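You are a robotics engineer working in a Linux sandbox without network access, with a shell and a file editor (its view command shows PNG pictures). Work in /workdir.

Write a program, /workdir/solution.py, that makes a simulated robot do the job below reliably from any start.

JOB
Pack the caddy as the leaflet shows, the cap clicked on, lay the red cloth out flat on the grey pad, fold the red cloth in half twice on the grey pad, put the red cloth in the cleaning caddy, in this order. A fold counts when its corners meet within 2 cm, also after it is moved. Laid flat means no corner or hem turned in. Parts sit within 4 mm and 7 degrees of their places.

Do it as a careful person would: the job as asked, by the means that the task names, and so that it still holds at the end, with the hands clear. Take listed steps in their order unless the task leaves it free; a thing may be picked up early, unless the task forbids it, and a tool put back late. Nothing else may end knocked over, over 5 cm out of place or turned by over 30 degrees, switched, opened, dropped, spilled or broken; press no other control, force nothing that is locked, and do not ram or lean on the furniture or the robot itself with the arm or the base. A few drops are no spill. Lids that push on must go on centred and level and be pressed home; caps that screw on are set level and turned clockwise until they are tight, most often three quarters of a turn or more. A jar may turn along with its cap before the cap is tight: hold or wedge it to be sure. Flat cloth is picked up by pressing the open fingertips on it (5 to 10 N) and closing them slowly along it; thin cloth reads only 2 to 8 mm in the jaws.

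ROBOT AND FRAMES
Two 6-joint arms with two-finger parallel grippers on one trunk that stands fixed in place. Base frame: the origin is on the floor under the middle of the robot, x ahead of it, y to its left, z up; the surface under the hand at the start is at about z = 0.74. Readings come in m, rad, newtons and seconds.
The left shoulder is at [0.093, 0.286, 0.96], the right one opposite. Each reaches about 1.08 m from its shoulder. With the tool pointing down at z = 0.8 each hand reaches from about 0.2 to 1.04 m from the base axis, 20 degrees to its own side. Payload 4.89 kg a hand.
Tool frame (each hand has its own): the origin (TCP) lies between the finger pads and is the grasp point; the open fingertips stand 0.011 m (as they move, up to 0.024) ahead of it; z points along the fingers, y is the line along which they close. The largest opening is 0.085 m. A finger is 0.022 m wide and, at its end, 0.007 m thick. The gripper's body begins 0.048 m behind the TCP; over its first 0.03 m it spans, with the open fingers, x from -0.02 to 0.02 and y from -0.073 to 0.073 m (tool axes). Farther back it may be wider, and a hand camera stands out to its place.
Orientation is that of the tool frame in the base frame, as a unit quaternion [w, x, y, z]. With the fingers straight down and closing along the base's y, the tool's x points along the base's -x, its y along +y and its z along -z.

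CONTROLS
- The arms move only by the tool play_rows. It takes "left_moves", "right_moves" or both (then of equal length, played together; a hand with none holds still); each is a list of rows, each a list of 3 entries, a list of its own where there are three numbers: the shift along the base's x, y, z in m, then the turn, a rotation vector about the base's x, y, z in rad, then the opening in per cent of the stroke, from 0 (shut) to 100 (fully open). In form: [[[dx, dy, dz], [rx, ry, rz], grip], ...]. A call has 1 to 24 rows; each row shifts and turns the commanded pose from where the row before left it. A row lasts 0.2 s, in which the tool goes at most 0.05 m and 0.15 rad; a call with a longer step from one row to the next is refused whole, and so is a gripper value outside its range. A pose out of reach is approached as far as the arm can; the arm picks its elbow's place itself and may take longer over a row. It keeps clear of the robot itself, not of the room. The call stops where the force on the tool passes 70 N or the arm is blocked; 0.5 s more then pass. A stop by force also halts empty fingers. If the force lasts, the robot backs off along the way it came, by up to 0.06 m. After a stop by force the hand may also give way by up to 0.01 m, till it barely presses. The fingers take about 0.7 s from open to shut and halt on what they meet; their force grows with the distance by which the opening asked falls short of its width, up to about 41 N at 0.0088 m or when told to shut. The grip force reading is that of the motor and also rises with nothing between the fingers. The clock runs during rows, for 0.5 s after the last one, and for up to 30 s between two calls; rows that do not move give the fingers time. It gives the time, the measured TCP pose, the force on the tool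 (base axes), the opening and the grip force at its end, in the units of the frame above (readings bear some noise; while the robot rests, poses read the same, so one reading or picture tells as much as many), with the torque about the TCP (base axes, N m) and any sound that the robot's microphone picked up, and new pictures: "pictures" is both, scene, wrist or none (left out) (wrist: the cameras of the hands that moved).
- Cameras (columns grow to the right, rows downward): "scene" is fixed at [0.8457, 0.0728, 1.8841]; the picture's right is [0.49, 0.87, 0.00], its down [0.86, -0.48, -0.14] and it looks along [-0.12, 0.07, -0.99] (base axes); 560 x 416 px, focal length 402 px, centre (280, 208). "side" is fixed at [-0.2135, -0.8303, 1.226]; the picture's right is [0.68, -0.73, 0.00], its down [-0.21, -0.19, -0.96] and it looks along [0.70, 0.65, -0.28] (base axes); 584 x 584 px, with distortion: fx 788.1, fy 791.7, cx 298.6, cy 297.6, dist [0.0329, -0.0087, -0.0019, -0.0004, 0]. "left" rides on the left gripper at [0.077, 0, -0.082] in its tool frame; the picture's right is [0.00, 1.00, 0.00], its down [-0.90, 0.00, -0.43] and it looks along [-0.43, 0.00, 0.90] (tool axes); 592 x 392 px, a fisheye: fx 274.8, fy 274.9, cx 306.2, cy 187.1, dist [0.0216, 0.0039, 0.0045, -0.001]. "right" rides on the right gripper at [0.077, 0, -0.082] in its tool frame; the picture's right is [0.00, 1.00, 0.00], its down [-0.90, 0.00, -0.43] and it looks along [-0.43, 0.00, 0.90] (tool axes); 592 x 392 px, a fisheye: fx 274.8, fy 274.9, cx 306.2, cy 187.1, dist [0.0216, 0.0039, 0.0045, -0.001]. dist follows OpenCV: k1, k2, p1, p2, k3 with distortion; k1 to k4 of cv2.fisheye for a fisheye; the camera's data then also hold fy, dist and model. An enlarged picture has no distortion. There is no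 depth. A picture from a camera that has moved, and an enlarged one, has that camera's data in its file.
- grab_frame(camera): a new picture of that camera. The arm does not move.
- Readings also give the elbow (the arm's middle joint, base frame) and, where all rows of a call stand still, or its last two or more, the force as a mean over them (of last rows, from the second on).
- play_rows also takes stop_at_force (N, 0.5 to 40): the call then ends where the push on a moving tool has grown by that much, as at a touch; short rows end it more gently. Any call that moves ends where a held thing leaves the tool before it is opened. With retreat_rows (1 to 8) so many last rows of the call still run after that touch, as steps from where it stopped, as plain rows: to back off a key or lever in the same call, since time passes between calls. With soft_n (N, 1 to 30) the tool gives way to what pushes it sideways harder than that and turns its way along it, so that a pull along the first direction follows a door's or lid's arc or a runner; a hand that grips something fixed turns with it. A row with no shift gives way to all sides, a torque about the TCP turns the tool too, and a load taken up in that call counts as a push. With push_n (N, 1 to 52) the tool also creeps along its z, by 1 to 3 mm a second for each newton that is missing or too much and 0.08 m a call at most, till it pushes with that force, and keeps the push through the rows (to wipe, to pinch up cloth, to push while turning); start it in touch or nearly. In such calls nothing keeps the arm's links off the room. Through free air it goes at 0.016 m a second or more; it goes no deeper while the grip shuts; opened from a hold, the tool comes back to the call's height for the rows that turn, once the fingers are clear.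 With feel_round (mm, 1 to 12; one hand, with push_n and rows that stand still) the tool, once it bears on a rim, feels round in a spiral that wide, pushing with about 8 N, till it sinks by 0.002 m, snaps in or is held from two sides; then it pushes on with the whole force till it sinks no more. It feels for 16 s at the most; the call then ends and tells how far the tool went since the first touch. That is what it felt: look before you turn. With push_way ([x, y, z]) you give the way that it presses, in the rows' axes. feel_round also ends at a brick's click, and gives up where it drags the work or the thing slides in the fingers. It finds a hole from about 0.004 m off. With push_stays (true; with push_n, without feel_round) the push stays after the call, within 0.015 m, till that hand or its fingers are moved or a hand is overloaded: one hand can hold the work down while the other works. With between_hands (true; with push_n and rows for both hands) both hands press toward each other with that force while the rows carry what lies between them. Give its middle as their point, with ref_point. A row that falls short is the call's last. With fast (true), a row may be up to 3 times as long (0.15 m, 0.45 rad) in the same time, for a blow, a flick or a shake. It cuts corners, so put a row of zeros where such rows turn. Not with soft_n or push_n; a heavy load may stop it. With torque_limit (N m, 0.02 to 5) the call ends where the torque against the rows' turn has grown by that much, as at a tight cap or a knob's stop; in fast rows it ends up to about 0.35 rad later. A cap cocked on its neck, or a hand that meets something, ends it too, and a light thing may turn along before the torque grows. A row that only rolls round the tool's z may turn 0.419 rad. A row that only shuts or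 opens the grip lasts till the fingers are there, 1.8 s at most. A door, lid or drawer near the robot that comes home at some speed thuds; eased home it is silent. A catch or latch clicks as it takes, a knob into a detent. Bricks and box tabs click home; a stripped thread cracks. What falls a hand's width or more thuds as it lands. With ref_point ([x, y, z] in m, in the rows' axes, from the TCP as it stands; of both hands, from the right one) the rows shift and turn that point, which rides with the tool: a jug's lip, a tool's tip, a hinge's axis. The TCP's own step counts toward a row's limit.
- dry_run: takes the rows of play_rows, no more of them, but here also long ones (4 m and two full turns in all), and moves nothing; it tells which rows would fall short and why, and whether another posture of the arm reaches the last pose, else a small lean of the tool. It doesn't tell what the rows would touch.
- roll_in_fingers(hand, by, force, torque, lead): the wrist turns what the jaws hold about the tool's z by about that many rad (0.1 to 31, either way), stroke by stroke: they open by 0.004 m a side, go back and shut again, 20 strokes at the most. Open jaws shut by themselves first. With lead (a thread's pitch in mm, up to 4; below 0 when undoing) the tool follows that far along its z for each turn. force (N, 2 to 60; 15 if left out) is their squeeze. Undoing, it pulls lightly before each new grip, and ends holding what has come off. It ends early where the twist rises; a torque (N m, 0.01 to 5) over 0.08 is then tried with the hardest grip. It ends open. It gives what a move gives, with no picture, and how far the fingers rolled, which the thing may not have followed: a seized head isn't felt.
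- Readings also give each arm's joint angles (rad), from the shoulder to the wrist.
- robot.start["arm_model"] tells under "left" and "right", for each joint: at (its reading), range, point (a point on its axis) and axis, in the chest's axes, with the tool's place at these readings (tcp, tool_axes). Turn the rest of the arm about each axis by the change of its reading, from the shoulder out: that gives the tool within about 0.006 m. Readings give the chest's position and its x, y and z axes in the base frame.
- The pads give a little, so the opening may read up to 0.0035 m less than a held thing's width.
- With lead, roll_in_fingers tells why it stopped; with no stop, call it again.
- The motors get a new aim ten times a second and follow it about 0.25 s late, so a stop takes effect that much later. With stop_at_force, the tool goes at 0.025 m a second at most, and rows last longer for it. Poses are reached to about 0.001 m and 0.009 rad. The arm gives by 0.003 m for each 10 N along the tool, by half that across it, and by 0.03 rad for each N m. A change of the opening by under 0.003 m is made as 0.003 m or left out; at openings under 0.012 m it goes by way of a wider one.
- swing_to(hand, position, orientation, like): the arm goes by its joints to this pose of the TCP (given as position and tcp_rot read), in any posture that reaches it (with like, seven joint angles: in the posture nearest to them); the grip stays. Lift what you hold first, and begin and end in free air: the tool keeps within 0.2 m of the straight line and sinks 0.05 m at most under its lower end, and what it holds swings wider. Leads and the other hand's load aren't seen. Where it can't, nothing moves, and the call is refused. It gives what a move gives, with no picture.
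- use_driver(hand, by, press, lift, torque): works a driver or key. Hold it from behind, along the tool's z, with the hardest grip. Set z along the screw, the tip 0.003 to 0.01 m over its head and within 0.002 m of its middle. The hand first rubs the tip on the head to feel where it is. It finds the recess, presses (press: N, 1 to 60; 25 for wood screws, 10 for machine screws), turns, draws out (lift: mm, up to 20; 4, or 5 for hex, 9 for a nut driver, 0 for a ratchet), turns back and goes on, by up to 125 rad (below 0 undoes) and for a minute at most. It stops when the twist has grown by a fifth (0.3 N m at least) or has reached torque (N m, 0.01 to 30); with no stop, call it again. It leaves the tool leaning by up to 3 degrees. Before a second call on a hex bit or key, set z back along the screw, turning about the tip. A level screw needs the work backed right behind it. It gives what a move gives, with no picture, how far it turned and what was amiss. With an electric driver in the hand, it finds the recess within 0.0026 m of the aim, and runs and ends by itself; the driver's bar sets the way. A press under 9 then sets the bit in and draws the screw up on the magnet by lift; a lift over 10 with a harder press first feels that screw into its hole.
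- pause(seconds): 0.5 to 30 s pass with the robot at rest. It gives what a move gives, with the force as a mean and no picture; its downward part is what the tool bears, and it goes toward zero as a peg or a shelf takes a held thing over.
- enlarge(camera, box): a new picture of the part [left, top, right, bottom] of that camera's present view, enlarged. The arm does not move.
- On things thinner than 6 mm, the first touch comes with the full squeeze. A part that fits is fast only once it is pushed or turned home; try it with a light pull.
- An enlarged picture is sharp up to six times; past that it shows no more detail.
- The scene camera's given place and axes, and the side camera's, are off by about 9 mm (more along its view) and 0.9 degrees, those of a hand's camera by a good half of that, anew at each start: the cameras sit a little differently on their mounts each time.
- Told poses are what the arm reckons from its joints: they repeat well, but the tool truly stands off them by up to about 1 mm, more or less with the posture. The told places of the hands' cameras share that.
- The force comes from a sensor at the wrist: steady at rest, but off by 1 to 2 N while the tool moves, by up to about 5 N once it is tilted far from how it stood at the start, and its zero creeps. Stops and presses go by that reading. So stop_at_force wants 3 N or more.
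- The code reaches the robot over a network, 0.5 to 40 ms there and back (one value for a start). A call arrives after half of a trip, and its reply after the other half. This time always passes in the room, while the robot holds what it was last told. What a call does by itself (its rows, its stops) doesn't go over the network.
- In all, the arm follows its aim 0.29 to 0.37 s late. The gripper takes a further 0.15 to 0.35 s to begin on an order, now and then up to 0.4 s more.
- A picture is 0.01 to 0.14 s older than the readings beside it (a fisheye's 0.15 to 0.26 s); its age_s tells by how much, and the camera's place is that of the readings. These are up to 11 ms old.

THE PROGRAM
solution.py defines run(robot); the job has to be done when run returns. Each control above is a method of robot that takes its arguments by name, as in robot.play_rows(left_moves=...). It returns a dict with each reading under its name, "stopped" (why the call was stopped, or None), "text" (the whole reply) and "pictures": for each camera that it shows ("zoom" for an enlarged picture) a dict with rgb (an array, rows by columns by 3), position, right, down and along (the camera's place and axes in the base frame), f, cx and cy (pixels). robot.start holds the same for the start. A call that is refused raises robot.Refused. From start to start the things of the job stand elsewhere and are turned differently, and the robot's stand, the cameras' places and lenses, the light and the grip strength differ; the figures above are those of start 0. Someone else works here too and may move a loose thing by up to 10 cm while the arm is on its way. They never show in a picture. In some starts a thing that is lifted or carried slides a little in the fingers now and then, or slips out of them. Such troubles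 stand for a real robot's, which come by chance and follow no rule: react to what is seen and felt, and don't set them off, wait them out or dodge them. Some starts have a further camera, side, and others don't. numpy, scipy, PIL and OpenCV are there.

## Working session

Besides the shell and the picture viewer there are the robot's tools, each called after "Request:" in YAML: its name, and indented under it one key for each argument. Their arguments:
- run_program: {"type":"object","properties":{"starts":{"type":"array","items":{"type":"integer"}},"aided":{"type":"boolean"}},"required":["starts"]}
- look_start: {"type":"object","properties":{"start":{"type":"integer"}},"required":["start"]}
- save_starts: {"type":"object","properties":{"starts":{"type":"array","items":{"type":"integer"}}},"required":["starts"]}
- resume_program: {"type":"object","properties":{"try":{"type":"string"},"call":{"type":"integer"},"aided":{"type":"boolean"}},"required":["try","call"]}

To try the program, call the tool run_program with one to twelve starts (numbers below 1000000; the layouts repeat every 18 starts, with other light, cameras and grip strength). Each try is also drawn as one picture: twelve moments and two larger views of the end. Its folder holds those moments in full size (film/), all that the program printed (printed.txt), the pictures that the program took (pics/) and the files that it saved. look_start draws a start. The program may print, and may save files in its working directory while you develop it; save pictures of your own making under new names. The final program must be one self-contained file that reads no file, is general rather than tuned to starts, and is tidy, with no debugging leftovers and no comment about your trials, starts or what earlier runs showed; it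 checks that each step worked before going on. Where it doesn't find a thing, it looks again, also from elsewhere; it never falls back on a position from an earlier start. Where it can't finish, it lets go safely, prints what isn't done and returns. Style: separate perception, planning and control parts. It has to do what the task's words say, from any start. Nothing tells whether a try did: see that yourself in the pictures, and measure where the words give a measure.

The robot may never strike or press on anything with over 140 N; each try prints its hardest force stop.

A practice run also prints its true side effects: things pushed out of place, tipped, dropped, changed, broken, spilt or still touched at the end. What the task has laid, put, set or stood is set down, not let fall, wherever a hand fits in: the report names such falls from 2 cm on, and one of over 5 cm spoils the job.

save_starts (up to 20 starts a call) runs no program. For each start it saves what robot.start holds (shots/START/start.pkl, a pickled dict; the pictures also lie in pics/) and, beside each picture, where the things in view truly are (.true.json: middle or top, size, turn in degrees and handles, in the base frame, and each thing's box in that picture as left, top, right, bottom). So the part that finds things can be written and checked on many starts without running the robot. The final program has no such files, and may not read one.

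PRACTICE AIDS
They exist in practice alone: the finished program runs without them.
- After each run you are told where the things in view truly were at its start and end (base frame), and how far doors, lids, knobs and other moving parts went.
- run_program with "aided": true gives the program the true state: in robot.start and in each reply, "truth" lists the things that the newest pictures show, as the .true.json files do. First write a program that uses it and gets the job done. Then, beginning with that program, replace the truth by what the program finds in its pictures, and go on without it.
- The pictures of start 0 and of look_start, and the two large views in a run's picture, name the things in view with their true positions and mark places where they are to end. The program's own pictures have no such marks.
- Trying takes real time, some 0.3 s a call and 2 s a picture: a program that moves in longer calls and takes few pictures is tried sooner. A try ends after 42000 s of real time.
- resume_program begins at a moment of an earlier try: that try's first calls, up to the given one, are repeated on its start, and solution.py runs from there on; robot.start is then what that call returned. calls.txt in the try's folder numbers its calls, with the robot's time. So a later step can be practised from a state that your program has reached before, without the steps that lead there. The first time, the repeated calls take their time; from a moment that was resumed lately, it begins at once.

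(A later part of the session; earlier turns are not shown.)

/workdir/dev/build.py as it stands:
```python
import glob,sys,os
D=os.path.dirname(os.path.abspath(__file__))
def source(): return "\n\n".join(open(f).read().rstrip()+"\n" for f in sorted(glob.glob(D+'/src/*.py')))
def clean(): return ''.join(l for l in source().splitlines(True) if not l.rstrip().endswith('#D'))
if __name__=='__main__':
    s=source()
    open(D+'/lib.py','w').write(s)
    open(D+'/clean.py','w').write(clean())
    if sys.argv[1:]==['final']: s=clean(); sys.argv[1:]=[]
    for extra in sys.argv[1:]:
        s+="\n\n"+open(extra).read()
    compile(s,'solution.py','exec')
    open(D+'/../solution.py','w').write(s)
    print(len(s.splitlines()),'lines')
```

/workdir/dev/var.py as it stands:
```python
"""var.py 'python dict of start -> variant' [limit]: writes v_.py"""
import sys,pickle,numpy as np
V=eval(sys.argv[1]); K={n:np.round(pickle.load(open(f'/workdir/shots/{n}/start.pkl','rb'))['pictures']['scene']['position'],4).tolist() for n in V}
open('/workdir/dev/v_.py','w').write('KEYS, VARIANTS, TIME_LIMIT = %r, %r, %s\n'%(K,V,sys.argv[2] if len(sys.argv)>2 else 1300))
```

```bash
cd /workdir/dev; cat src/60_holds.py
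```

```text
# ======================================================================================
# Planning: pinches of the cloth, and the ways along which it is carried
# ======================================================================================

PINCH_GAP, PINCH_HOVER = 0.042, 0.04
CLAMP_GAP, CLAMP_RUN, SHOVE_GAP = 0.05, 0.05, 0.07
# The doubled cloth: how far its hems lie behind the fingers, its skew, and how far a corner juts out.
FLAP, SKEW, OVERHANG = 0.132, 0.31, 0.028
# The second fold: how high the spine and the corners rise, and how steeply the corners come down.
SPINE_RISE, CORNER_RISE, CORNER_PITCH = 0.098, 0.117, 0.7
# The folded cloth: how far it is shoved over the table's edge, and how far off its middle it is clamped.
JUT, OFF_MIDDLE = 0.024, 0.022


class Hold:
    """Where a hand's shut fingertips are, the hand's yaw, and its tilt as a rotation vector.

    draw is how far the hand goes along its closing line while the jaws shut on the cloth.
    """

    def __init__(self, point, yaw, tilt=(0.0, 0.0, 0.0), draw=0.0):
        self.p, self.yaw, self.tilt, self.draw = np.array(point, float), yaw, np.array(tilt, float), draw

    @classmethod
    def of(cls, pose):
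        axis = np.cross(-UP, pose.R[:, 2])
        tilt = unit(axis) * math.atan2(np.linalg.norm(axis), -pose.R[2, 2])
        hold = cls(pose.p, bearing(-(turn(-tilt) @ pose.R)[:, 0]), tilt)
        return hold.shifted(pose.p - hold.pose().p)

    @property
    def line(self):
        return heading(self.yaw + math.pi / 2)

    def at(self, point):
        return Hold(point, self.yaw, self.tilt, self.draw)

    def shifted(self, shift):
        return self.at(self.p + shift)

    def tilted(self, tilt):
        return Hold(self.p, self.yaw, self.tilt + tilt, self.draw)

    def opened(self):
        return self.shifted(-self.draw * self.line)

    def toward(self, other, part):
        return Hold(self.p + part * (other.p - self.p), self.yaw + part * (other.yaw - self.yaw),
                    self.tilt + part * (other.tilt - self.tilt), other.draw)

    def pose(self, gap=0.0):
        """The tool's pose, with the lowest edge of its fingertips at the hold's height."""
        R = turn(self.tilt) @ tool_axes(self.yaw)
        dip = 0.009 * abs(R[2, 0]) + (gap / 2 + 0.003) * abs(R[2, 1])
        return Pose(self.p - finger_reach(gap) * R[:, 2] + dip * UP, R)


def shifted(holds, shift):
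    return {hand: hold.shifted(shift) for hand, hold in holds.items()}


def middle_of(holds):
    return np.mean([hold.p for hold in holds.values()], axis=0)


def inward(holds):
    """For each hand the level direction toward the other; none for a hand that works alone."""
    return {hand: unit(at_height(middle_of(holds) - hold.p, 0.0)) for hand, hold in holds.items()}


def spanned(holds, span):
    """Two holds, this far apart about their middle."""
    return {h: holds[h].at(middle_of(holds) - span / 2 * way) for h, way in inward(holds).items()}


def course(start, end, count, rise=1.0):
    """Holds from start to end, two hands as if joined by a rod; a rise over 1 changes height late."""
    first, last = middle_of(start), middle_of(end)

    def hold(hand, t):
        a, b = (start[hand].p - first)[:2], (end[hand].p - last)[:2]
        arm = (1 - t) * np.linalg.norm(a) + t * np.linalg.norm(b)
        point = first + t * (last - first) + arm * heading(bearing(a) + t * wrap(bearing(b) - bearing(a)))
        return start[hand].toward(end[hand], t).at(at_height(point, start[hand].toward(end[hand], t ** rise).p[2]))

    return [{hand: hold(hand, t) for hand in start} for t in np.arange(1, count + 1) / count]


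class Pinch:
    """Where the open fingers are set, the heading along which they close, and what that costs.

    sides tells which way the hand may face: to the left (1) or right (-1) of that heading.
    """

    def __init__(self, point, line, cost=0.0, sides=(1, -1)):
        self.p, self.line, self.cost, self.sides = point, line, cost, sides


class Grab:
    """One or two places by which to lift the cloth, each with the pinches that would do there.

    The cloth lies toward body from them; unseen is how much of the held hem may lie beyond them unseen.
    A pinch leaves a pleat, which falls open if it is let go over the table's edge: that is to drape.
    """

    def __init__(self, places, body=None, unseen=0.0, drape=False):
        self.places, self.body, self.unseen, self.drape = places, body, unseen, drape


def hem_grab(sheet, hem):
    """Holds near the ends of a hem, best with the fingers closing across it."""
    places = []
    for along, end in ((0.03, 1.0), (hem.length - 0.03, -1.0)):
        point, out = hem.at(along)
        places.append([Pinch(point - inset * out, bearing(out) + end * skew, cost)
                       for inset, skew, cost in ((0.029, 0.0, 0.0), (0.029, math.pi / 4, 3.0),
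                                                 (0.032, -math.pi / 4, 4.0), (0.016, math.pi / 2, 5.0))])
    return Grab(places, np.cross(UP, unit(places[1][0].p - places[0][0].p)),
                max(CLOTH_SIDE - hem.length, 0.0), hem.length > 0.22 and sheet.share > 0.38)


def tip_grab(sheet, tips):
    """Holds just inside tips of the outline, with both fingers on the cloth; None if there is no room."""
    middle, places = sheet.outline.mean(0), []
    for tip in tips:
        inside = unit(np.mean([p for p in sheet.outline if np.linalg.norm(p - tip) < 0.06], axis=0) - tip)
        pinches = [Pinch(tip + inset * inside, bearing(inside) + skew, 40 * inset)
                   for inset in (0.03, 0.04, 0.055) for skew in np.array([0, 2, 1, -1]) * math.pi / 4]
        places.append([pinch for pinch in pinches if sheet.depth(
            pinch.p + np.outer([0.025, 0.0, -0.025], heading(pinch.line))).min() > 0.002][:5])
    body = np.cross(UP, unit(tips[-1] - tips[0]))
    return Grab(places, body * math.copysign(1.0, body @ (middle - tips[0]))) if all(places) else None


class Opener:
    """Chooses by what to lift the cloth so that it opens, from how it lies and what the last lifts gave.

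    Hems that face the favoured way come first; a corner that is known to lie on top comes before all.
    """

    def __init__(self, favoured=np.zeros(3), corner=None):
        self.favoured, self.corner = favoured, corner
        self.shunned, self.best, self.stalls = None, 0.0, 0

    def promise(self, hem, quad):
        """Of cloth that is all but flat, and so has a quad, the hems at its bluntest corners promise most."""
        if quad:
            return np.square(quad.blunt) @ (cdist(quad.corners, hem.line).min(1) < 0.09)
        return hem.merit + 0.07 * hem.at(hem.length / 2)[1] @ self.favoured

    def grabs(self, sheet, quad):
        """By a hem, else by the cloth's two ends, else by one corner; in another order once it stalls."""
        self.stalls = self.stalls + 1 if sheet.share < self.best + 0.03 else 0
        self.best = max(self.best - 0.03, sheet.share)
        hems = sorted(sheet.hems(), key=lambda hem: -self.promise(hem, quad))
        long = [hem for hem in hems if hem.merit > 0.08 and hem.length > 0.16]
        short = [hem for hem in hems if hem not in long and hem.merit > 0.055 and hem.length > 0.12]
        tips = sheet.tips(self.shunned)
        grabs = [tip_grab(sheet, [tip]) for tip in tips
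                 if self.corner is not None and np.linalg.norm(tip - self.corner) < 0.05]
        grabs += [hem_grab(sheet, hem) for hem in long + short]
        grabs += [tip_grab(sheet, sheet.ends())] if sheet.share < 0.7 else []
        grabs = list(filter(None, grabs + [tip_grab(sheet, [tip]) for tip in tips[:2]]))
        patience = 5 if long and long[0].length > 0.26 and not quad else 2
        first = max(self.stalls - patience, 0) % max(len(grabs), 1)
        return grabs[first:] + grabs[:first]

    def note(self, holds, doubled):
        """Takes in where the hands have laid the cloth down, and which of them held it doubled."""
        self.corner, self.favoured = None, np.zeros(3)
        if len(holds) == 1:
            self.shunned, self.best, self.stalls = middle_of(holds), 0.0, 0
        elif len(doubled) == 1:
            self.favoured = inward(holds)[doubled[0]]


class Carry:
    """A plan for the cloth: the holds at which it is pinched and let go, and the way it is laid."""

    def __init__(self, cost, start, end, way):
        self.cost, self.start, self.end, self.way = cost, start, end, way

    def hanging(self, holds, back, height):
        """Upright holds this far short of the given ones, and this much higher."""
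        return {h: hold.shifted(height * UP - back * self.way).tilted(-hold.tilt) for h, hold in holds.items()}

    def aloft(self, holds, height=0.335):
        """The holds from which the whole hanging cloth is laid."""
        return self.hanging(holds, 0.31, height)

    def leaning(self, holds, angle):
        """The holds with the wrists ahead of the fingertips by this angle."""
        return {h: hold.tilted(angle * np.cross(UP, self.way)) for h, hold in holds.items()}


class ClothPlanner:
    """Finds postures in which the hands hold the cloth, clear of the room and of each other."""

    def __init__(self, arms, room):
        self.arms, self.room = arms, room
        self.boxes = Boxes(room.boxes(cloth=False) + [room.slab(-0.015)])

    def options(self, hand, hold, level):
        """(cost, hold, balls) for each lean that the hand can take; level keeps both fingertips down."""
        arm, options = self.arms[hand], []
        axes = [(0.0, hold.line)] + ([] if level else [(1.5, heading(hold.yaw))])
        for (cost, axis), lean in itertools.product(axes, np.arange(-0.72, 0.73, 0.09)):
            leaning = hold.tilted(lean * axis)
            shut, wide = leaning.pose(), leaning.opened().pose(PINCH_GAP)
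            if arm.reaches(shut, 0.012) and arm.reaches(wide.raised(PINCH_HOVER), 0.008):
                free = self.boxes.gap(arm.balls(wide, PINCH_GAP))
                if free > 0.004:
                    options.append((cost + 3 * lean ** 2 + 40 * max(0.015 - free, 0.0), leaning,
                                    arm.balls(shut, 0.02)))
        return sorted(options, key=lambda option: option[0])

    @staticmethod
    def together(options):
        """The cheapest of the hands' options that leave room for each other: its cost and holds."""
        for choice in sorted(itertools.product(*options.values()), key=lambda c: sum(o[0] for o in c)):
            if len(choice) == 1 or ball_gap(choice[0][2], choice[1][2]) > 0.012:
                return sum(o[0] for o in choice), {h: o[1] for h, o in zip(options, choice)}
        return np.inf, None

    def carries(self, pinches, motion, way, cost=0.0):
        """The cheapest ways to pinch the cloth and to let it go after a motion, which is a Pose."""
        swing, choices = bearing(motion.R[:, 0]), {}
        steady = (inward({hand: options[0] for hand, options in pinches.items()}) if len(pinches) > 1
                  else dict.fromkeys(pinches, -way @ motion.R))
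        for hand in pinches:
            arm, choices[hand] = self.arms[hand], []
            for pinch, side in ((pinch, side) for pinch in pinches[hand] for side in pinch.sides):
                start = Hold(pinch.p, pinch.line + side * math.pi / 2)
                start.draw = PINCH_GAP / 2 * start.line @ steady[hand]
                start.p += start.draw * start.line
                end = Hold(motion.apply(start.p), start.yaw + swing, draw=start.draw)
                roll = arm.roll(start.pose()) - swing + wrap(arm.outward(end.p) - arm.outward(start.p))
                if abs(roll) < arm.roll_limit - 0.3:
                    first, last = (self.options(hand, hold, hold is start) for hold in (start, end))
                    if first and last:
                        choices[hand].append((pinch.cost + first[0][0] + last[0][0], pinch.cost, first, last))
        carries = []
        for choice in sorted(itertools.product(*choices.values()), key=lambda c: sum(o[0] for o in c)):
            if len(carries) > 2 and sum(o[0] for o in choice) > min(c.cost for c in carries) - cost:
                break
            a, start = self.together({h: o[2] for h, o in zip(choices, choice)})
            b, end = self.together({h: o[3] for h, o in zip(choices, choice)}) if start else (a, None)
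            if end:
                carries.append(Carry(cost + a + b + sum(o[1] for o in choice), start, end, way))
        return carries

    def feasible(self, carries, steps):
        """The cheapest carry for which the hands can follow the holds that steps(carry) gives."""
        return next((carry for carry in sorted(carries, key=lambda c: c.cost)[:12]
                     if all(map(self.allows, steps(carry)))), None)

    def allows(self, holds, gap=0.0):
        try:
            return bool(self.poses(holds, gap))
        except Trouble:
            return False

    def spreading(self, grab):
        """How to lift the cloth by a grab and lay it toward the robot, with the same face up if possible."""
        pad, points = self.room.pad, np.array([place[0].p for place in grab.places])
        goal = pad.apply([-0.13 - min(grab.unseen / 4, 0.025), 0.005 + min(grab.unseen / 2, 0.055), 0.002])
        way = -pad.R[:, 0]
        for body in (grab.body, -grab.body):
            swing = wrap(bearing(-way) - bearing(body))
            if abs(swing) < 2.0:
                R = turn(UP * swing)
                order = 1 if (R @ (points[0] - points[1])) @ pad.R[:, 1] > 0 else -1
                carry = self.feasible(
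                    self.carries(dict(zip(HANDS, grab.places[::order])), Pose(goal - R @ points.mean(0), R), way),
                    lambda c: course(c.start, c.aloft(c.end), 10, 0.5) + course(c.aloft(c.end), c.end, 6)
                    + [self.beyond_brink(c.end, 0.035)])
                if carry:
                    carry.flip = body is not grab.body  #D
                    return carry
        return None

    def beyond_brink(self, holds, distance, way=None):
        """The holds, shifted back along the way till all are this far past the table's edge."""
        pad = self.room.pad
        way = pad.R[:, 0] if way is None else way
        inside = max(self.inside(hold.p) for hold in holds.values())
        return shifted(holds, -(inside + distance) / (way @ pad.R[:, 0]) * way)

    def inside(self, point):
        """How far behind the table's near edge a point lies."""
        return self.room.pad.inverse().apply(point)[0] + self.room.brink

    def sliding(self, quad, edge):
        """The holds by which the shut fingertips draw the cloth, by this edge, to the pad's middle."""
        out, sheet = quad.outs[edge], quad.sheet
        now = Pose(at_height(quad.midpoint(edge), self.room.pad.p[2]), turn(UP * bearing(out)))
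        breadth = now.inverse().apply(sheet.outline)[:, 1]
        goal = self.room.pad @ Pose(np.zeros(3), turn(UP * edge * math.pi / 2))
        motion = goal @ Pose([CLOTH_SIDE / 2, -(breadth.min() + breadth.max()) / 2, 0.0]) @ now.inverse()
        points = []
        for side in (1, -1):
            line = now.apply([[-0.022 - run, side * (quad.lengths[edge] / 2 - 0.035 - run / 2), 0.0]
                              for run in np.arange(0.0, 0.1, 0.005)])
            points.append(line[np.argmax(sheet.depth(line) > 0.016)])
        points.sort(key=lambda point: -point[1] - 0.3 * point[0])
        for order, yaw in itertools.product((1, -1), (0.0, 0.6, -0.6, 1.5)):
            start = {h: Hold(point, SIDES[h] * yaw) for h, point in zip(HANDS, points[::order])}
            end = {h: Hold(motion.apply(hold.p), hold.yaw + bearing(motion.R[:, 0])) for h, hold in start.items()}
            steps = [start] + course(start, end, 14)
            if all(map(self.allows, steps)):
                return steps
        raise Trouble("the hands have no room to slide the cloth")

    def hauling(self, grab):
        """How one hand lifts the cloth by a grab and trails it over the pad."""
        carries, pinches = [], grab.places[0]
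        for hand, cost in (("left", 0.0), ("right", 1.0)):
            carries += self.carries({hand: pinches}, Pose(np.zeros(3)), np.zeros(3), cost)
        return self.feasible(carries, lambda c: self.trailing(c.start))

    def trailing(self, holds):
        """The holds by which one hand takes the cloth aloft and lays it across the pad."""
        pad, (hand, hold), arms = self.room.pad, next(iter(holds.items())), self.arms
        last = pad.apply([-0.06, 0.27 if hand == "left" else 0.2, 0.006])
        first = pad.apply([0.05, -0.08, 0.42])
        high, end = ({hand: Hold(point, hold.yaw + arms[hand].outward(point) - arms[hand].outward(hold.p))}
                     for point in (first, last))
        up = {hand: hold.shifted(0.2 * UP).tilted(-hold.tilt)}
        return course(holds, up, 7) + course(up, high, 12, 0.6) + course(high, high, 2) + course(high, end, 22)

    def folding(self, quad, keeper):
        """How to lift the cloth by its middle line and lay it doubled, its spine away from the robot.

        It is laid askew, so that its corners on the keeper's side jut out over the table's edge.
        """
        pad, side, carries = self.room.pad, SIDES[keeper], []
        way = pad.R @ heading(side * SKEW)
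        corner = pad.apply([-self.room.brink - OVERHANG, side * 0.132, 0.006])
        goal = corner + FLAP * way - side * CLOTH_SIDE / 2 * np.cross(UP, way)
        for edge in range(4):
            ends = np.array([quad.midpoint((edge + 1) % 4), quad.midpoint((edge - 1) % 4)])
            middle, out = ends.mean(0), np.cross(unit(ends[0] - ends[1]), UP)
            pinches = {hand: [Pinch(end - 0.017 * unit(end - middle), bearing(out),
                                    sides=(-side,) if hand == keeper else (1, -1))]
                       for hand, end in zip(HANDS, ends)}
            swing = wrap(bearing(way) - bearing(out))
            if abs(swing) < 2.0:
                R = turn(UP * swing)
                carries += self.carries(pinches, Pose(goal - R @ middle, R), way, abs(swing))
        return self.feasible(carries, lambda c: self.doubling(c, c.start)
                             + [shifted(c.leaning(c.end, 0.5), 0.05 * way)])

    def doubling(self, carry, holds):
        """The holds by which the pinched middle line rises, goes back and draws its flaps over the table's edge."""
        up = {h: hold.shifted(0.165 * UP).tilted(-hold.tilt) for h, hold in carry.start.items()}
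        back = shifted(self.beyond_brink(carry.end, 0.045, carry.way), 0.16 * UP)
        low, end = shifted(back, -0.125 * UP), carry.leaning(carry.end, 0.5)
        over = carry.leaning(shifted(low, 0.14 * carry.way - 0.012 * UP), 0.5)
        return (course(holds, up, 8) + course(up, back, 14) + course(back, low, 7)
                + course(low, over, 10) + course(over, end, 8))

    def clamping(self, hand, point, way, side):
        """The hold that takes a jutting hem by its faces, on the line through a point and along the way.

        It is as level as the arm allows, and its fingertips all but meet the table's flank;
        its camera is on the right (side 1) or left (-1).
        """
        ahead, arm = self.room.pad.R[:, 0], self.arms[hand]
        clear = 0.002 + 0.011 * abs(np.cross(ahead, way)[2])
        point = at_height(point - (self.inside(point) + clear) / (way @ ahead) * way, self.room.pad.p[2] - 0.003)
        for dip in np.arange(0.0, 0.51, 0.05):
            hold = Hold(point, bearing(way) + side * math.pi / 2, (math.pi / 2 - dip) * np.cross(way, UP))
            if all(arm.reaches(hold.shifted(-back * way - 0.006 * UP).pose(), 0.006) for back in (0.0, CLAMP_RUN)):
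                return hold
        raise Trouble("the %s hand does not reach the cloth's hem" % hand)

    def turning_over(self, holds, keeper, middle, way):
        """The holds by which one end of the doubled cloth goes over the line through middle along way.

        It rises slack, so as not to drag the other end, and comes down less so.
        """
        steps, across = [], np.cross(UP, way)
        for part in np.arange(1, 29) / 28:
            side = math.cos(math.pi * part) * 0.4 + (1 - 2 * part) * 0.6
            height = 1 - side ** 1.1 if side > 0 else (1 - (-side) ** 1.4) ** 0.75
            steps.append({})
            for hand, hold in holds.items():
                rise, roll, pitch = (SPINE_RISE, 1, 0.0) if hand == keeper else (CORNER_RISE, -1, CORNER_PITCH)
                arm, landing = (hold.p - middle) @ across, self.room.pad.p[2] + 0.01 - hold.p[2]
                steps[-1][hand] = Hold(hold.p + arm * (side - 1) * across + (rise * height + part * landing) * UP,
                                       hold.yaw + SIDES[keeper] * roll * part * math.pi,
                                       hold.tilt + pitch * max(2 * part - 1, 0.0) * across)
        return steps

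    @staticmethod
    def steered(steps, motion):
        """The steps, bent more and more till they end where this motion takes their last holds."""
        shifts = {hand: motion.apply(hold.p) - hold.p for hand, hold in steps[-1].items()}
        return [{hand: hold.shifted(min(1.5 * (i + 1) / len(steps), 1.0) * shifts[hand])
                 for hand, hold in holds.items()} for i, holds in enumerate(steps)]

    def wringing(self, quad, corner):
        """The holds by which one hand draws the flat cloth away from under the other's shut fingertips.

        Those stay just over the cloth, so that a corner that is turned in passes under them and unrolls.
        """
        tip, lack = at_height(quad.corners[corner], self.room.pad.p[2]), quad.lacking[corner]
        out = unit(quad.outs[corner] + quad.outs[corner - 1])
        still, grip = tip - (0.026 + 1.2 * lack) * out + 0.0035 * UP, tip - 0.35 * out
        order = 1 if out @ self.room.pad.R[:, 1] > 0 else -1
        for hands, yaw in itertools.product((HANDS[::order], HANDS[::-order]), (0.0, 0.6, -0.6, 1.5)):
            start = {hands[0]: Hold(still, wrap(bearing(out) + math.pi / 2, math.pi)),
                     hands[1]: Hold(grip, SIDES[hands[1]] * yaw)}
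            end = {**start, hands[1]: start[hands[1]].shifted(-(0.02 + 1.4 * lack) * out)}
            steps = [start] + [{h: start[h].toward(end[h], t) for h in hands} for t in np.arange(1, 13) / 12]
            if all(map(self.allows, steps + [shifted(start, PINCH_HOVER * UP), shifted(end, PINCH_HOVER * UP)])):
                return hands, steps
        raise Trouble("the hands have no room to smooth the cloth")

    def shoving(self, quad, grip, way, jut):
        """A hand, and the holds by which its open fingers shove the folded cloth from behind.

        The cloth turns in line with the way, and the grip point of its hems comes to jut out this far.
        """
        pad, out = self.room.pad, quad.outs[0]
        swing, mean = turn(UP * (bearing(way) - bearing(out))), unit(out + way)
        middle = quad.midpoint(0) - CLOTH_SIDE / 4 * out
        back = at_height(quad.midpoint(0) + 0.011 * out, pad.p[2])
        run = (self.inside(middle + swing @ (grip - middle)) + jut) / (mean @ pad.R[:, 0])
        goal = middle + swing @ (back - middle) - run * mean
        for hand, lean in itertools.product(HANDS, (0.0, 0.15, 0.3)):
            start, end = ({hand: Hold(point, bearing(facing), lean * np.cross(facing, UP))}
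                          for point, facing in ((back + 0.01 * out, out), (goal, way)))
            if self.arms[hand].reaches(start[hand].pose(SHOVE_GAP)) and self.allows(start, SHOVE_GAP):
                return hand, [start] + course(start, end, 14)
        raise Trouble("the hands have no room to shove the folded cloth")

    def stowing(self, hold, aside):
        """The Carry that lays the folded cloth, clamped this far left of its near hem's middle, in the tray."""
        caddy = self.room.caddy
        way = -caddy.R[:, 1]
        end = caddy.apply(Caddy.TRAY_MIDDLE) + 0.052 * way + 0.8 * aside * np.cross(way, UP) + 0.006 * UP
        swing = wrap(bearing(-way) - bearing(hold.pose().R[:, 2]))
        return Carry(0.0, {"right": hold}, {"right": Hold(end, hold.yaw + swing, 0.55 * np.cross(UP, way))}, way)

    @staticmethod
    def ferrying(carry):
        """The holds by which the folded cloth is peeled off the pad and goes over to the caddy."""
        up = {h: hold.shifted(0.145 * UP + 0.09 * hold.pose().R[:, 2]).tilted(-0.9 * hold.tilt)
              for h, hold in carry.start.items()}
        return course(carry.start, up, 14, 0.8) + course(up, carry.hanging(carry.end, 0.2, 0.14), 14)

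    @staticmethod
    def bedding(carry, holds):
        """The holds by which the hanging folded cloth is drawn over the caddy's wall into the tray."""
        low = carry.hanging(carry.end, 0.165, 0.1)
        inside = carry.leaning(carry.hanging(carry.end, 0.07, 0.045), 0.55)
        return course(holds, low, 4) + course(low, inside, 8) + course(inside, carry.end, 7)

    def poses(self, holds, gap=0.0):
        """Poses for these holds, leaning as little more as reach and room demand."""
        for apart in np.arange(0.0, 0.7, 0.06):
            poses = {}
            for (hand, hold), way in zip(holds.items(), inward(holds).values()):
                arm = self.arms[hand]
                outward = np.cross(heading(arm.outward(hold.p)), UP)
                leaning = (hold.tilted(apart * np.cross(UP, -way) + lean * outward).pose(gap)
                           for lean in np.arange(0.0, 1.2, 0.03))
                poses[hand] = next((pose for pose in leaning if arm.reaches(pose, 0.005)), None)
                if poses[hand] is None:
                    raise Trouble("the %s hand does not reach where the cloth has to go" % hand)
            balls = [self.arms[h].balls(pose, gap) for h, pose in poses.items()]
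            if min(map(self.boxes.gap, balls)) < 0.002:
                break
            if len(balls) == 1 or ball_gap(*balls) > 0.008:
                return poses
        raise Trouble("the hands have no room to carry the cloth")

    def path(self, steps, gaps=0.0):
        """For each hand, the poses for a list of holds."""
        poses = [self.poses(holds, gap) for holds, gap in zip(steps, np.broadcast_to(gaps, len(steps)))]
        return {hand: [step[hand] for step in poses] for hand in poses[0]}
```

```bash
cd /workdir/dev; python3 var.py '{}' 7500; python3 build.py dbg.py v_.py; python3 -c "import ast;ast.parse(open('/workdir/solution.py').read())"; tail -2 ../solution.py; df -h /workdir | tail -1
```

```text
3364 lines

KEYS, VARIANTS, TIME_LIMIT = {}, {}, 7500
/dev/vda        252G  3.7G   78G   5% /
```

Request:
run_program:
  starts: [54,55,56,57,58,59,61,62,64,66,68,70]
  aided: true

```text
start 54: the program ran to its end; ended at 1134 s after 574 calls; force stops 0; side effects: none; picture: runs/048_start54/film.png
truly, at the start (base frame, m): mister bottle middle [0.941, 0.324, 0.803], turned 94.0 degrees; felt eraser middle [1.09, 0.382, 0.782], turned -89.0 degrees; dusting brush middle [0.65, 0.346, 0.748], turned 19.0 degrees; mister cap middle [0.953, 0.391, 0.756], turned -151.0 degrees; red cloth middle [0.791, 0.266, 0.763], its own corners [[0.757, 0.362, 0.745], [0.829, 0.303, 0.746], [0.745, 0.141, 0.745], [0.738, 0.3, 0.745]], 21% lying open; grey pad top [0.78, 0.015, 0.744], turned -90.0 degrees; cleaning caddy top [0.739, -0.295, 0.746], turned -90.0 degrees; cleaning caddy middle [0.77, -0.295, 0.761], turned -90.0 degrees
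truly, at the end (base frame, m): mister bottle middle [0.875, -0.226, 0.811], turned 115.0 degrees; felt eraser middle [0.875, -0.299, 0.79], turned -90.0 degrees; dusting brush middle [0.875, -0.367, 0.816], turned 90.0 degrees; mister cap middle [0.875, -0.226, 0.864], turned -142.0 degrees; red cloth middle [0.738, -0.296, 0.75], its own corners [[0.809, -0.368, 0.753], [0.805, -0.363, 0.756], [0.806, -0.363, 0.757], [0.805, -0.37, 0.747]], 26% lying open; grey pad top [0.78, 0.015, 0.744], turned -90.0 degrees; cleaning caddy top [0.739, -0.295, 0.746], turned -90.0 degrees
Trying again, as stopped in row 9 (right hand): the held thing left the tool; the commanded pose is now the measured one.
Starting afresh with the cloth, as the fold is not neat: its outline is ragged.
The job is done.

start 55: the program ran to its end; ended at 736 s after 428 calls; force stops 0; side effects: none; picture: runs/048_start55/film.png
truly, at the start (base frame, m): mister bottle middle [0.873, 0.126, 0.803], turned -28.0 degrees; felt eraser middle [0.895, 0.226, 0.782], turned 117.0 degrees; dusting brush middle [0.643, 0.143, 0.748], turned -9.0 degrees; mister cap middle [1.01, 0.216, 0.756], turned -95.0 degrees; red cloth middle [0.766, 0.156, 0.76], its own corners [[0.742, 0.245, 0.741], [0.815, 0.197, 0.743], [0.712, 0.036, 0.746], [0.723, 0.21, 0.745]], 25% lying open; grey pad top [0.78, -0.135, 0.744], turned -90.0 degrees; cleaning caddy top [0.739, -0.445, 0.746], turned -90.0 degrees; cleaning caddy middle [0.77, -0.445, 0.761], turned -90.0 degrees
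truly, at the end (base frame, m): mister bottle middle [0.876, -0.378, 0.811], turned 6.0 degrees; felt eraser middle [0.876, -0.449, 0.79], turned -90.0 degrees; dusting brush middle [0.876, -0.518, 0.816], turned 90.0 degrees; mister cap middle [0.876, -0.378, 0.864], turned 138.0 degrees; red cloth middle [0.739, -0.447, 0.75], its own corners [[0.67, -0.522, 0.747], [0.672, -0.517, 0.751], [0.666, -0.514, 0.751], [0.681, -0.523, 0.747]], 27% lying open; grey pad top [0.78, -0.135, 0.744], turned -90.0 degrees; cleaning caddy top [0.739, -0.446, 0.746], turned -90.0 degrees
Trying again, as stopped in row 21 (right hand): the held thing left the tool; the commanded pose is now the measured one.
Trying again, as stopped in row 8 (right hand): the held thing left the tool; the commanded pose is now the measured one.
Trying again, as stopped in row 4 (right hand): the held thing left the tool; the commanded pose is now the measured one.
The job is done.

start 56: the program ran to its end; ended at 1341 s after 670 calls; force stops 0; side effects: none; picture: runs/048_start56/film.png
truly, at the start (base frame, m): mister bottle middle [0.909, 0.217, 0.803], turned 104.0 degrees; felt eraser middle [0.918, 0.321, 0.782], turned 35.0 degrees; dusting brush middle [0.65, 0.216, 0.748], turned 7.0 degrees; mister cap middle [0.862, 0.388, 0.756], turned -33.0 degrees; red cloth middle [0.778, 0.311, 0.758], its own corners [[0.756, 0.39, 0.741], [0.832, 0.36, 0.742], [0.735, 0.175, 0.741], [0.736, 0.346, 0.753]], 23% lying open; grey pad top [0.78, -0.035, 0.744], turned -90.0 degrees; cleaning caddy top [0.739, -0.345, 0.746], turned -90.0 degrees; cleaning caddy middle [0.77, -0.345, 0.761], turned -90.0 degrees
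truly, at the end (base frame, m): mister bottle middle [0.874, -0.277, 0.811], turned 62.0 degrees; felt eraser middle [0.876, -0.348, 0.79], turned -90.0 degrees; dusting brush middle [0.874, -0.417, 0.816], turned 90.0 degrees; mister cap middle [0.874, -0.277, 0.864], turned 10.0 degrees; red cloth middle [0.745, -0.338, 0.753], its own corners [[0.68, -0.404, 0.757], [0.681, -0.405, 0.758], [0.691, -0.42, 0.753], [0.692, -0.412, 0.763]], 25% lying open; grey pad top [0.78, -0.035, 0.744], turned -90.0 degrees; cleaning caddy top [0.738, -0.345, 0.746], turned -90.0 degrees
The job is done.

start 57: the program ran to its end; ended at 913 s after 520 calls; force stops 0; side effects: none; picture: runs/048_start57/film.png
truly, at the start (base frame, m): mister bottle middle [0.936, 0.342, 0.803], turned -80.0 degrees; felt eraser middle [0.865, 0.233, 0.782], turned -20.0 degrees; dusting brush middle [0.635, 0.234, 0.748], turned 0.0 degrees; mister cap middle [0.938, 0.273, 0.756], turned 91.0 degrees; red cloth middle [0.752, 0.245, 0.761], its own corners [[0.73, 0.343, 0.741], [0.803, 0.286, 0.745], [0.703, 0.123, 0.745], [0.709, 0.281, 0.741]], 24% lying open; grey pad top [0.78, -0.035, 0.744], turned -90.0 degrees; cleaning caddy top [0.739, -0.345, 0.746], turned -90.0 degrees; cleaning caddy middle [0.77, -0.345, 0.761], turned -90.0 degrees
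truly, at the end (base frame, m): mister bottle middle [0.876, -0.277, 0.811], turned -118.0 degrees; felt eraser middle [0.876, -0.348, 0.79], turned -90.0 degrees; dusting brush middle [0.875, -0.417, 0.816], turned 90.0 degrees; mister cap middle [0.876, -0.277, 0.864], turned 56.0 degrees; red cloth middle [0.737, -0.349, 0.753], its own corners [[0.681, -0.425, 0.747], [0.68, -0.426, 0.748], [0.674, -0.425, 0.749], [0.676, -0.42, 0.754]], 23% lying open; grey pad top [0.78, -0.035, 0.744], turned -90.0 degrees; cleaning caddy top [0.738, -0.345, 0.746], turned -90.0 degrees
Trying again, as stopped in row 7 (right hand): the held thing left the tool; the commanded pose is now the measured one.
Trying again, as the fingers do not hold the mister cap.
Trying again, as the dusting brush does not go into its place.
The job is done.

start 58: the program ran to its end; ended at 1299 s after 668 calls; force stops 0; side effects: none; picture: runs/048_start58/film.png
truly, at the start (base frame, m): mister bottle middle [0.999, 0.258, 0.803], turned 115.0 degrees; felt eraser middle [0.88, 0.371, 0.782], turned 124.0 degrees; dusting brush middle [0.647, 0.316, 0.748], turned 2.0 degrees; mister cap middle [0.874, 0.462, 0.756], turned 97.0 degrees; red cloth middle [0.792, 0.27, 0.763], its own corners [[0.771, 0.365, 0.745], [0.838, 0.308, 0.743], [0.728, 0.152, 0.745], [0.765, 0.315, 0.785]], 16% lying open; grey pad top [0.78, 0.015, 0.744], turned -90.0 degrees; cleaning caddy top [0.739, -0.295, 0.746], turned -90.0 degrees; cleaning caddy middle [0.77, -0.295, 0.761], turned -90.0 degrees
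truly, at the end (base frame, m): mister bottle middle [0.875, -0.227, 0.811], turned 118.0 degrees; felt eraser middle [0.874, -0.298, 0.79], turned -90.0 degrees; dusting brush middle [0.876, -0.367, 0.816], turned 90.0 degrees; mister cap middle [0.875, -0.227, 0.864], turned 133.0 degrees; red cloth middle [0.74, -0.299, 0.752], its own corners [[0.794, -0.375, 0.747], [0.791, -0.348, 0.77], [0.803, -0.368, 0.765], [0.798, -0.376, 0.752]], 25% lying open; grey pad top [0.78, 0.015, 0.744], turned -90.0 degrees; cleaning caddy top [0.739, -0.295, 0.746], turned -90.0 degrees
Trying again, as the cloth has slipped from the fingers.
The job is done.

start 59: the program ran to its end; ended at 826 s after 444 calls; force stops 0; side effects: none; picture: runs/048_start59/film.png
truly, at the start (base frame, m): mister bottle middle [0.967, 0.272, 0.803], turned -65.0 degrees; felt eraser middle [0.939, 0.184, 0.782], turned 85.0 degrees; dusting brush middle [0.707, 0.253, 0.748], turned -3.0 degrees; mister cap middle [0.895, 0.136, 0.756], turned 79.0 degrees; red cloth middle [0.798, 0.196, 0.758], its own corners [[0.782, 0.296, 0.741], [0.85, 0.235, 0.748], [0.751, 0.074, 0.745], [0.76, 0.241, 0.743]], 24% lying open; grey pad top [0.83, -0.085, 0.744], turned -90.0 degrees; cleaning caddy top [0.789, -0.395, 0.746], turned -90.0 degrees; cleaning caddy middle [0.82, -0.395, 0.761], turned -90.0 degrees
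truly, at the end (base frame, m): mister bottle middle [0.926, -0.327, 0.811], turned -172.0 degrees; felt eraser middle [0.925, -0.397, 0.79], turned -90.0 degrees; dusting brush middle [0.926, -0.467, 0.816], turned 90.0 degrees; mister cap middle [0.926, -0.327, 0.864], turned 122.0 degrees; red cloth middle [0.79, -0.399, 0.75], its own corners [[0.725, -0.473, 0.75], [0.727, -0.473, 0.752], [0.726, -0.469, 0.753], [0.728, -0.465, 0.764]], 26% lying open; grey pad top [0.83, -0.085, 0.744], turned -90.0 degrees; cleaning caddy top [0.79, -0.395, 0.746], turned -90.0 degrees
Trying again, as a pose was out of reach.
Trying again, as a pose was out of reach.
The job is done.

start 61: the program ran to its end; ended at 661 s after 366 calls; force stops 0; side effects: none; picture: runs/048_start61/film.png
truly, at the start (base frame, m): mister bottle middle [0.86, 0.266, 0.803], turned 30.0 degrees; felt eraser middle [0.989, 0.389, 0.782], turned -93.0 degrees; dusting brush middle [0.661, 0.312, 0.748], turned 9.0 degrees; mister cap middle [0.877, 0.404, 0.756], turned 154.0 degrees; red cloth middle [0.764, 0.298, 0.761], its own corners [[0.737, 0.383, 0.741], [0.808, 0.341, 0.748], [0.71, 0.19, 0.746], [0.729, 0.348, 0.743]], 23% lying open; grey pad top [0.78, 0.015, 0.744], turned -90.0 degrees; cleaning caddy top [0.739, -0.295, 0.746], turned -90.0 degrees; cleaning caddy middle [0.77, -0.295, 0.761], turned -90.0 degrees
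truly, at the end (base frame, m): mister bottle middle [0.874, -0.23, 0.811], turned 66.0 degrees; felt eraser middle [0.872, -0.302, 0.79], turned 89.0 degrees; dusting brush middle [0.873, -0.371, 0.816], turned 89.0 degrees; mister cap middle [0.874, -0.23, 0.864], turned -173.0 degrees; red cloth middle [0.734, -0.304, 0.75], its own corners [[0.801, -0.375, 0.75], [0.791, -0.376, 0.753], [0.802, -0.378, 0.747], [0.797, -0.379, 0.749]], 26% lying open; grey pad top [0.78, 0.015, 0.744], turned -90.0 degrees; cleaning caddy top [0.737, -0.297, 0.746], turned -91.0 degrees
The job is done.

start 62: the program ran to its end; ended at 702 s after 397 calls; force stops 0; side effects: none; picture: runs/048_start62/film.png
truly, at the start (base frame, m): mister bottle middle [0.982, 0.238, 0.803], turned -127.0 degrees; felt eraser middle [0.891, 0.192, 0.782], turned -32.0 degrees; dusting brush middle [0.643, 0.287, 0.748], turned 11.0 degrees; mister cap middle [0.912, 0.309, 0.756], turned -84.0 degrees; red cloth middle [0.76, 0.238, 0.76], its own corners [[0.737, 0.321, 0.741], [0.808, 0.281, 0.748], [0.702, 0.123, 0.745], [0.725, 0.29, 0.743]], 25% lying open; grey pad top [0.78, -0.035, 0.744], turned -90.0 degrees; cleaning caddy top [0.739, -0.345, 0.746], turned -90.0 degrees; cleaning caddy middle [0.77, -0.345, 0.761], turned -90.0 degrees
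truly, at the end (base frame, m): mister bottle middle [0.875, -0.277, 0.811], turned 106.0 degrees; felt eraser middle [0.875, -0.349, 0.79], turned 90.0 degrees; dusting brush middle [0.875, -0.417, 0.816], turned 90.0 degrees; mister cap middle [0.875, -0.277, 0.864], turned -51.0 degrees; red cloth middle [0.742, -0.351, 0.75], its own corners [[0.677, -0.422, 0.752], [0.677, -0.425, 0.751], [0.676, -0.426, 0.747], [0.692, -0.404, 0.769]], 26% lying open; grey pad top [0.78, -0.035, 0.744], turned -90.0 degrees; cleaning caddy top [0.738, -0.345, 0.746], turned -90.0 degrees
The job is done.

start 64: the program ran to its end; ended at 617 s after 353 calls; force stops 0; side effects: none; picture: runs/048_start64/film.png
truly, at the start (base frame, m): mister bottle middle [0.904, 0.381, 0.803], turned -39.0 degrees; felt eraser middle [1.005, 0.337, 0.782], turned 83.0 degrees; dusting brush middle [0.634, 0.266, 0.748], turned 2.0 degrees; mister cap middle [0.741, 0.447, 0.756], turned -2.0 degrees; red cloth middle [0.806, 0.258, 0.763], its own corners [[0.811, 0.343, 0.742], [0.863, 0.288, 0.743], [0.719, 0.168, 0.745], [0.787, 0.323, 0.743]], 24% lying open; grey pad top [0.78, 0.015, 0.744], turned -90.0 degrees; cleaning caddy top [0.739, -0.295, 0.746], turned -90.0 degrees; cleaning caddy middle [0.77, -0.295, 0.761], turned -90.0 degrees
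truly, at the end (base frame, m): mister bottle middle [0.875, -0.227, 0.811], turned -13.0 degrees; felt eraser middle [0.875, -0.298, 0.79], turned -90.0 degrees; dusting brush middle [0.876, -0.367, 0.816], turned 90.0 degrees; mister cap middle [0.875, -0.227, 0.864], turned 63.0 degrees; red cloth middle [0.745, -0.296, 0.754], its own corners [[0.787, -0.369, 0.751], [0.806, -0.366, 0.749], [0.799, -0.374, 0.747], [0.8, -0.373, 0.75]], 24% lying open; grey pad top [0.78, 0.015, 0.744], turned -90.0 degrees; cleaning caddy top [0.739, -0.295, 0.746], turned -90.0 degrees
The job is done.

start 66: the program ran to its end; ended at 777 s after 426 calls; force stops 0; side effects: none; picture: runs/048_start66/film.png
truly, at the start (base frame, m): mister bottle middle [0.935, 0.408, 0.803], turned 85.0 degrees; felt eraser middle [0.944, 0.192, 0.782], turned -40.0 degrees; dusting brush middle [0.67, 0.219, 0.748], turned -2.0 degrees; mister cap middle [0.855, 0.239, 0.756], turned 142.0 degrees; red cloth middle [0.763, 0.275, 0.763], its own corners [[0.725, 0.362, 0.741], [0.812, 0.322, 0.746], [0.712, 0.166, 0.741], [0.714, 0.314, 0.741]], 21% lying open; grey pad top [0.78, -0.035, 0.744], turned -90.0 degrees; cleaning caddy top [0.739, -0.345, 0.746], turned -90.0 degrees; cleaning caddy middle [0.77, -0.345, 0.761], turned -90.0 degrees
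truly, at the end (base frame, m): mister bottle middle [0.874, -0.273, 0.811], turned -26.0 degrees; felt eraser middle [0.873, -0.345, 0.79], turned -90.0 degrees; dusting brush middle [0.874, -0.414, 0.816], turned 91.0 degrees; mister cap middle [0.874, -0.273, 0.864], turned -176.0 degrees; red cloth middle [0.738, -0.343, 0.753], its own corners [[0.689, -0.411, 0.751], [0.676, -0.41, 0.753], [0.676, -0.42, 0.748], [0.68, -0.419, 0.756]], 24% lying open; grey pad top [0.78, -0.035, 0.744], turned -90.0 degrees; cleaning caddy top [0.737, -0.343, 0.746], turned -90.0 degrees
The job is done.

start 68: the program ran to its end; ended at 752 s after 402 calls; force stops 0; side effects: none; picture: runs/048_start68/film.png
truly, at the start (base frame, m): mister bottle middle [0.966, 0.336, 0.803], turned -56.0 degrees; felt eraser middle [0.881, 0.32, 0.782], turned 16.0 degrees; dusting brush middle [0.67, 0.315, 0.748], turned -1.0 degrees; mister cap middle [0.853, 0.474, 0.756], turned -134.0 degrees; red cloth middle [0.77, 0.326, 0.76], its own corners [[0.752, 0.408, 0.741], [0.825, 0.367, 0.744], [0.707, 0.207, 0.745], [0.738, 0.363, 0.744]], 21% lying open; grey pad top [0.78, 0.065, 0.744], turned -90.0 degrees; cleaning caddy top [0.739, -0.245, 0.746], turned -90.0 degrees; cleaning caddy middle [0.77, -0.245, 0.761], turned -90.0 degrees
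truly, at the end (base frame, m): mister bottle middle [0.875, -0.178, 0.811], turned -164.0 degrees; felt eraser middle [0.875, -0.249, 0.79], turned -90.0 degrees; dusting brush middle [0.874, -0.318, 0.816], turned 90.0 degrees; mister cap middle [0.875, -0.178, 0.864], turned -97.0 degrees; red cloth middle [0.741, -0.249, 0.751], its own corners [[0.807, -0.322, 0.751], [0.802, -0.325, 0.751], [0.81, -0.32, 0.754], [0.804, -0.319, 0.76]], 26% lying open; grey pad top [0.78, 0.065, 0.744], turned -90.0 degrees; cleaning caddy top [0.738, -0.245, 0.746], turned -90.0 degrees
The job is done.

start 70: the program ran to its end; ended at 184 s after 213 calls; force stops 0; side effects: none; picture: runs/048_start70/film.png
truly, at the start (base frame, m): mister bottle middle [0.935, 0.304, 0.803], turned 102.0 degrees; felt eraser middle [0.88, 0.221, 0.782], turned 28.0 degrees; dusting brush middle [0.651, 0.297, 0.748], turned -15.0 degrees; mister cap middle [0.929, 0.367, 0.756], turned 81.0 degrees; red cloth middle [0.749, 0.262, 0.758], its own corners [[0.729, 0.353, 0.741], [0.8, 0.31, 0.752], [0.706, 0.132, 0.745], [0.693, 0.292, 0.741]], 24% lying open; grey pad top [0.78, -0.035, 0.744], turned -90.0 degrees; cleaning caddy top [0.739, -0.345, 0.746], turned -90.0 degrees
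truly, at the end (base frame, m): mister bottle middle [0.876, -0.276, 0.811], turned 9.0 degrees; felt eraser middle [0.88, 0.221, 0.782], turned 28.0 degrees; dusting brush middle [0.651, 0.297, 0.748], turned -15.0 degrees; mister cap middle [0.929, 0.367, 0.756], turned 81.0 degrees; red cloth middle [0.749, 0.262, 0.758], its own corners [[0.729, 0.353, 0.741], [0.8, 0.31, 0.752], [0.706, 0.132, 0.745], [0.693, 0.292, 0.741]], 24% lying open; grey pad top [0.78, -0.035, 0.744], turned -90.0 degrees; cleaning caddy top [0.739, -0.345, 0.746], turned -90.0 degrees
Trying again, as no hand can take the mister cap where it is.
Trying again, as no hand can take the mister cap where it is.
Trying again, as no hand can take the mister cap where it is.
Trying again, as no hand can take the mister cap where it is.
Trying again, as no hand can take the mister cap where it is.
Trying again, as no hand can take the mister cap where it is.
Trying again, as no hand can take the mister cap where it is.
Trying again, as no hand can take the mister cap where it is.
Trying again, as no hand can take the mister cap where it is.
Trying again, as no hand can take the mister cap where it is.
Trying again, as no hand can take the mister cap where it is.
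Trying again, as no hand can take the mister cap where it is.
Trying again, as no hand can take the mister cap where it is.
Trying again, as no hand can take the mister cap where it is.
Trying again, as no hand can take the mister cap where it is.
Trying again, as no hand can take the mister cap where it is.
Trying again, as no hand can take the mister cap where it is.
Trying again, as no hand can take the mister cap where it is.
Trying again, as no hand can take the mister cap where it is.
Trying again, as no hand can take the mister cap where it is.
Trying again, as no hand can take the mister cap where it is.
Trying again, as no hand can take the mister cap where it is.
Trying again, as no hand can take the mister cap where it is.
Trying again, as no hand can take the mister cap where it is.
Trying again, as no hand can take the mister cap where it is.
Trying again, as no hand can take the mister cap where it is.
Trying again, as no hand can take the mister cap where it is.
Trying again, as no hand can take the mister cap where it is.
Trying again, as no hand can take the mister cap where it is.
Trying again, as no hand can take the mister cap where it is.
Giving up, as the mister cap does not get into its place.
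Not done: pack the mister cap, pack the felt eraser, pack the dusting brush, lay the cloth flat, fold it once, fold it again, put it in the caddy.
```

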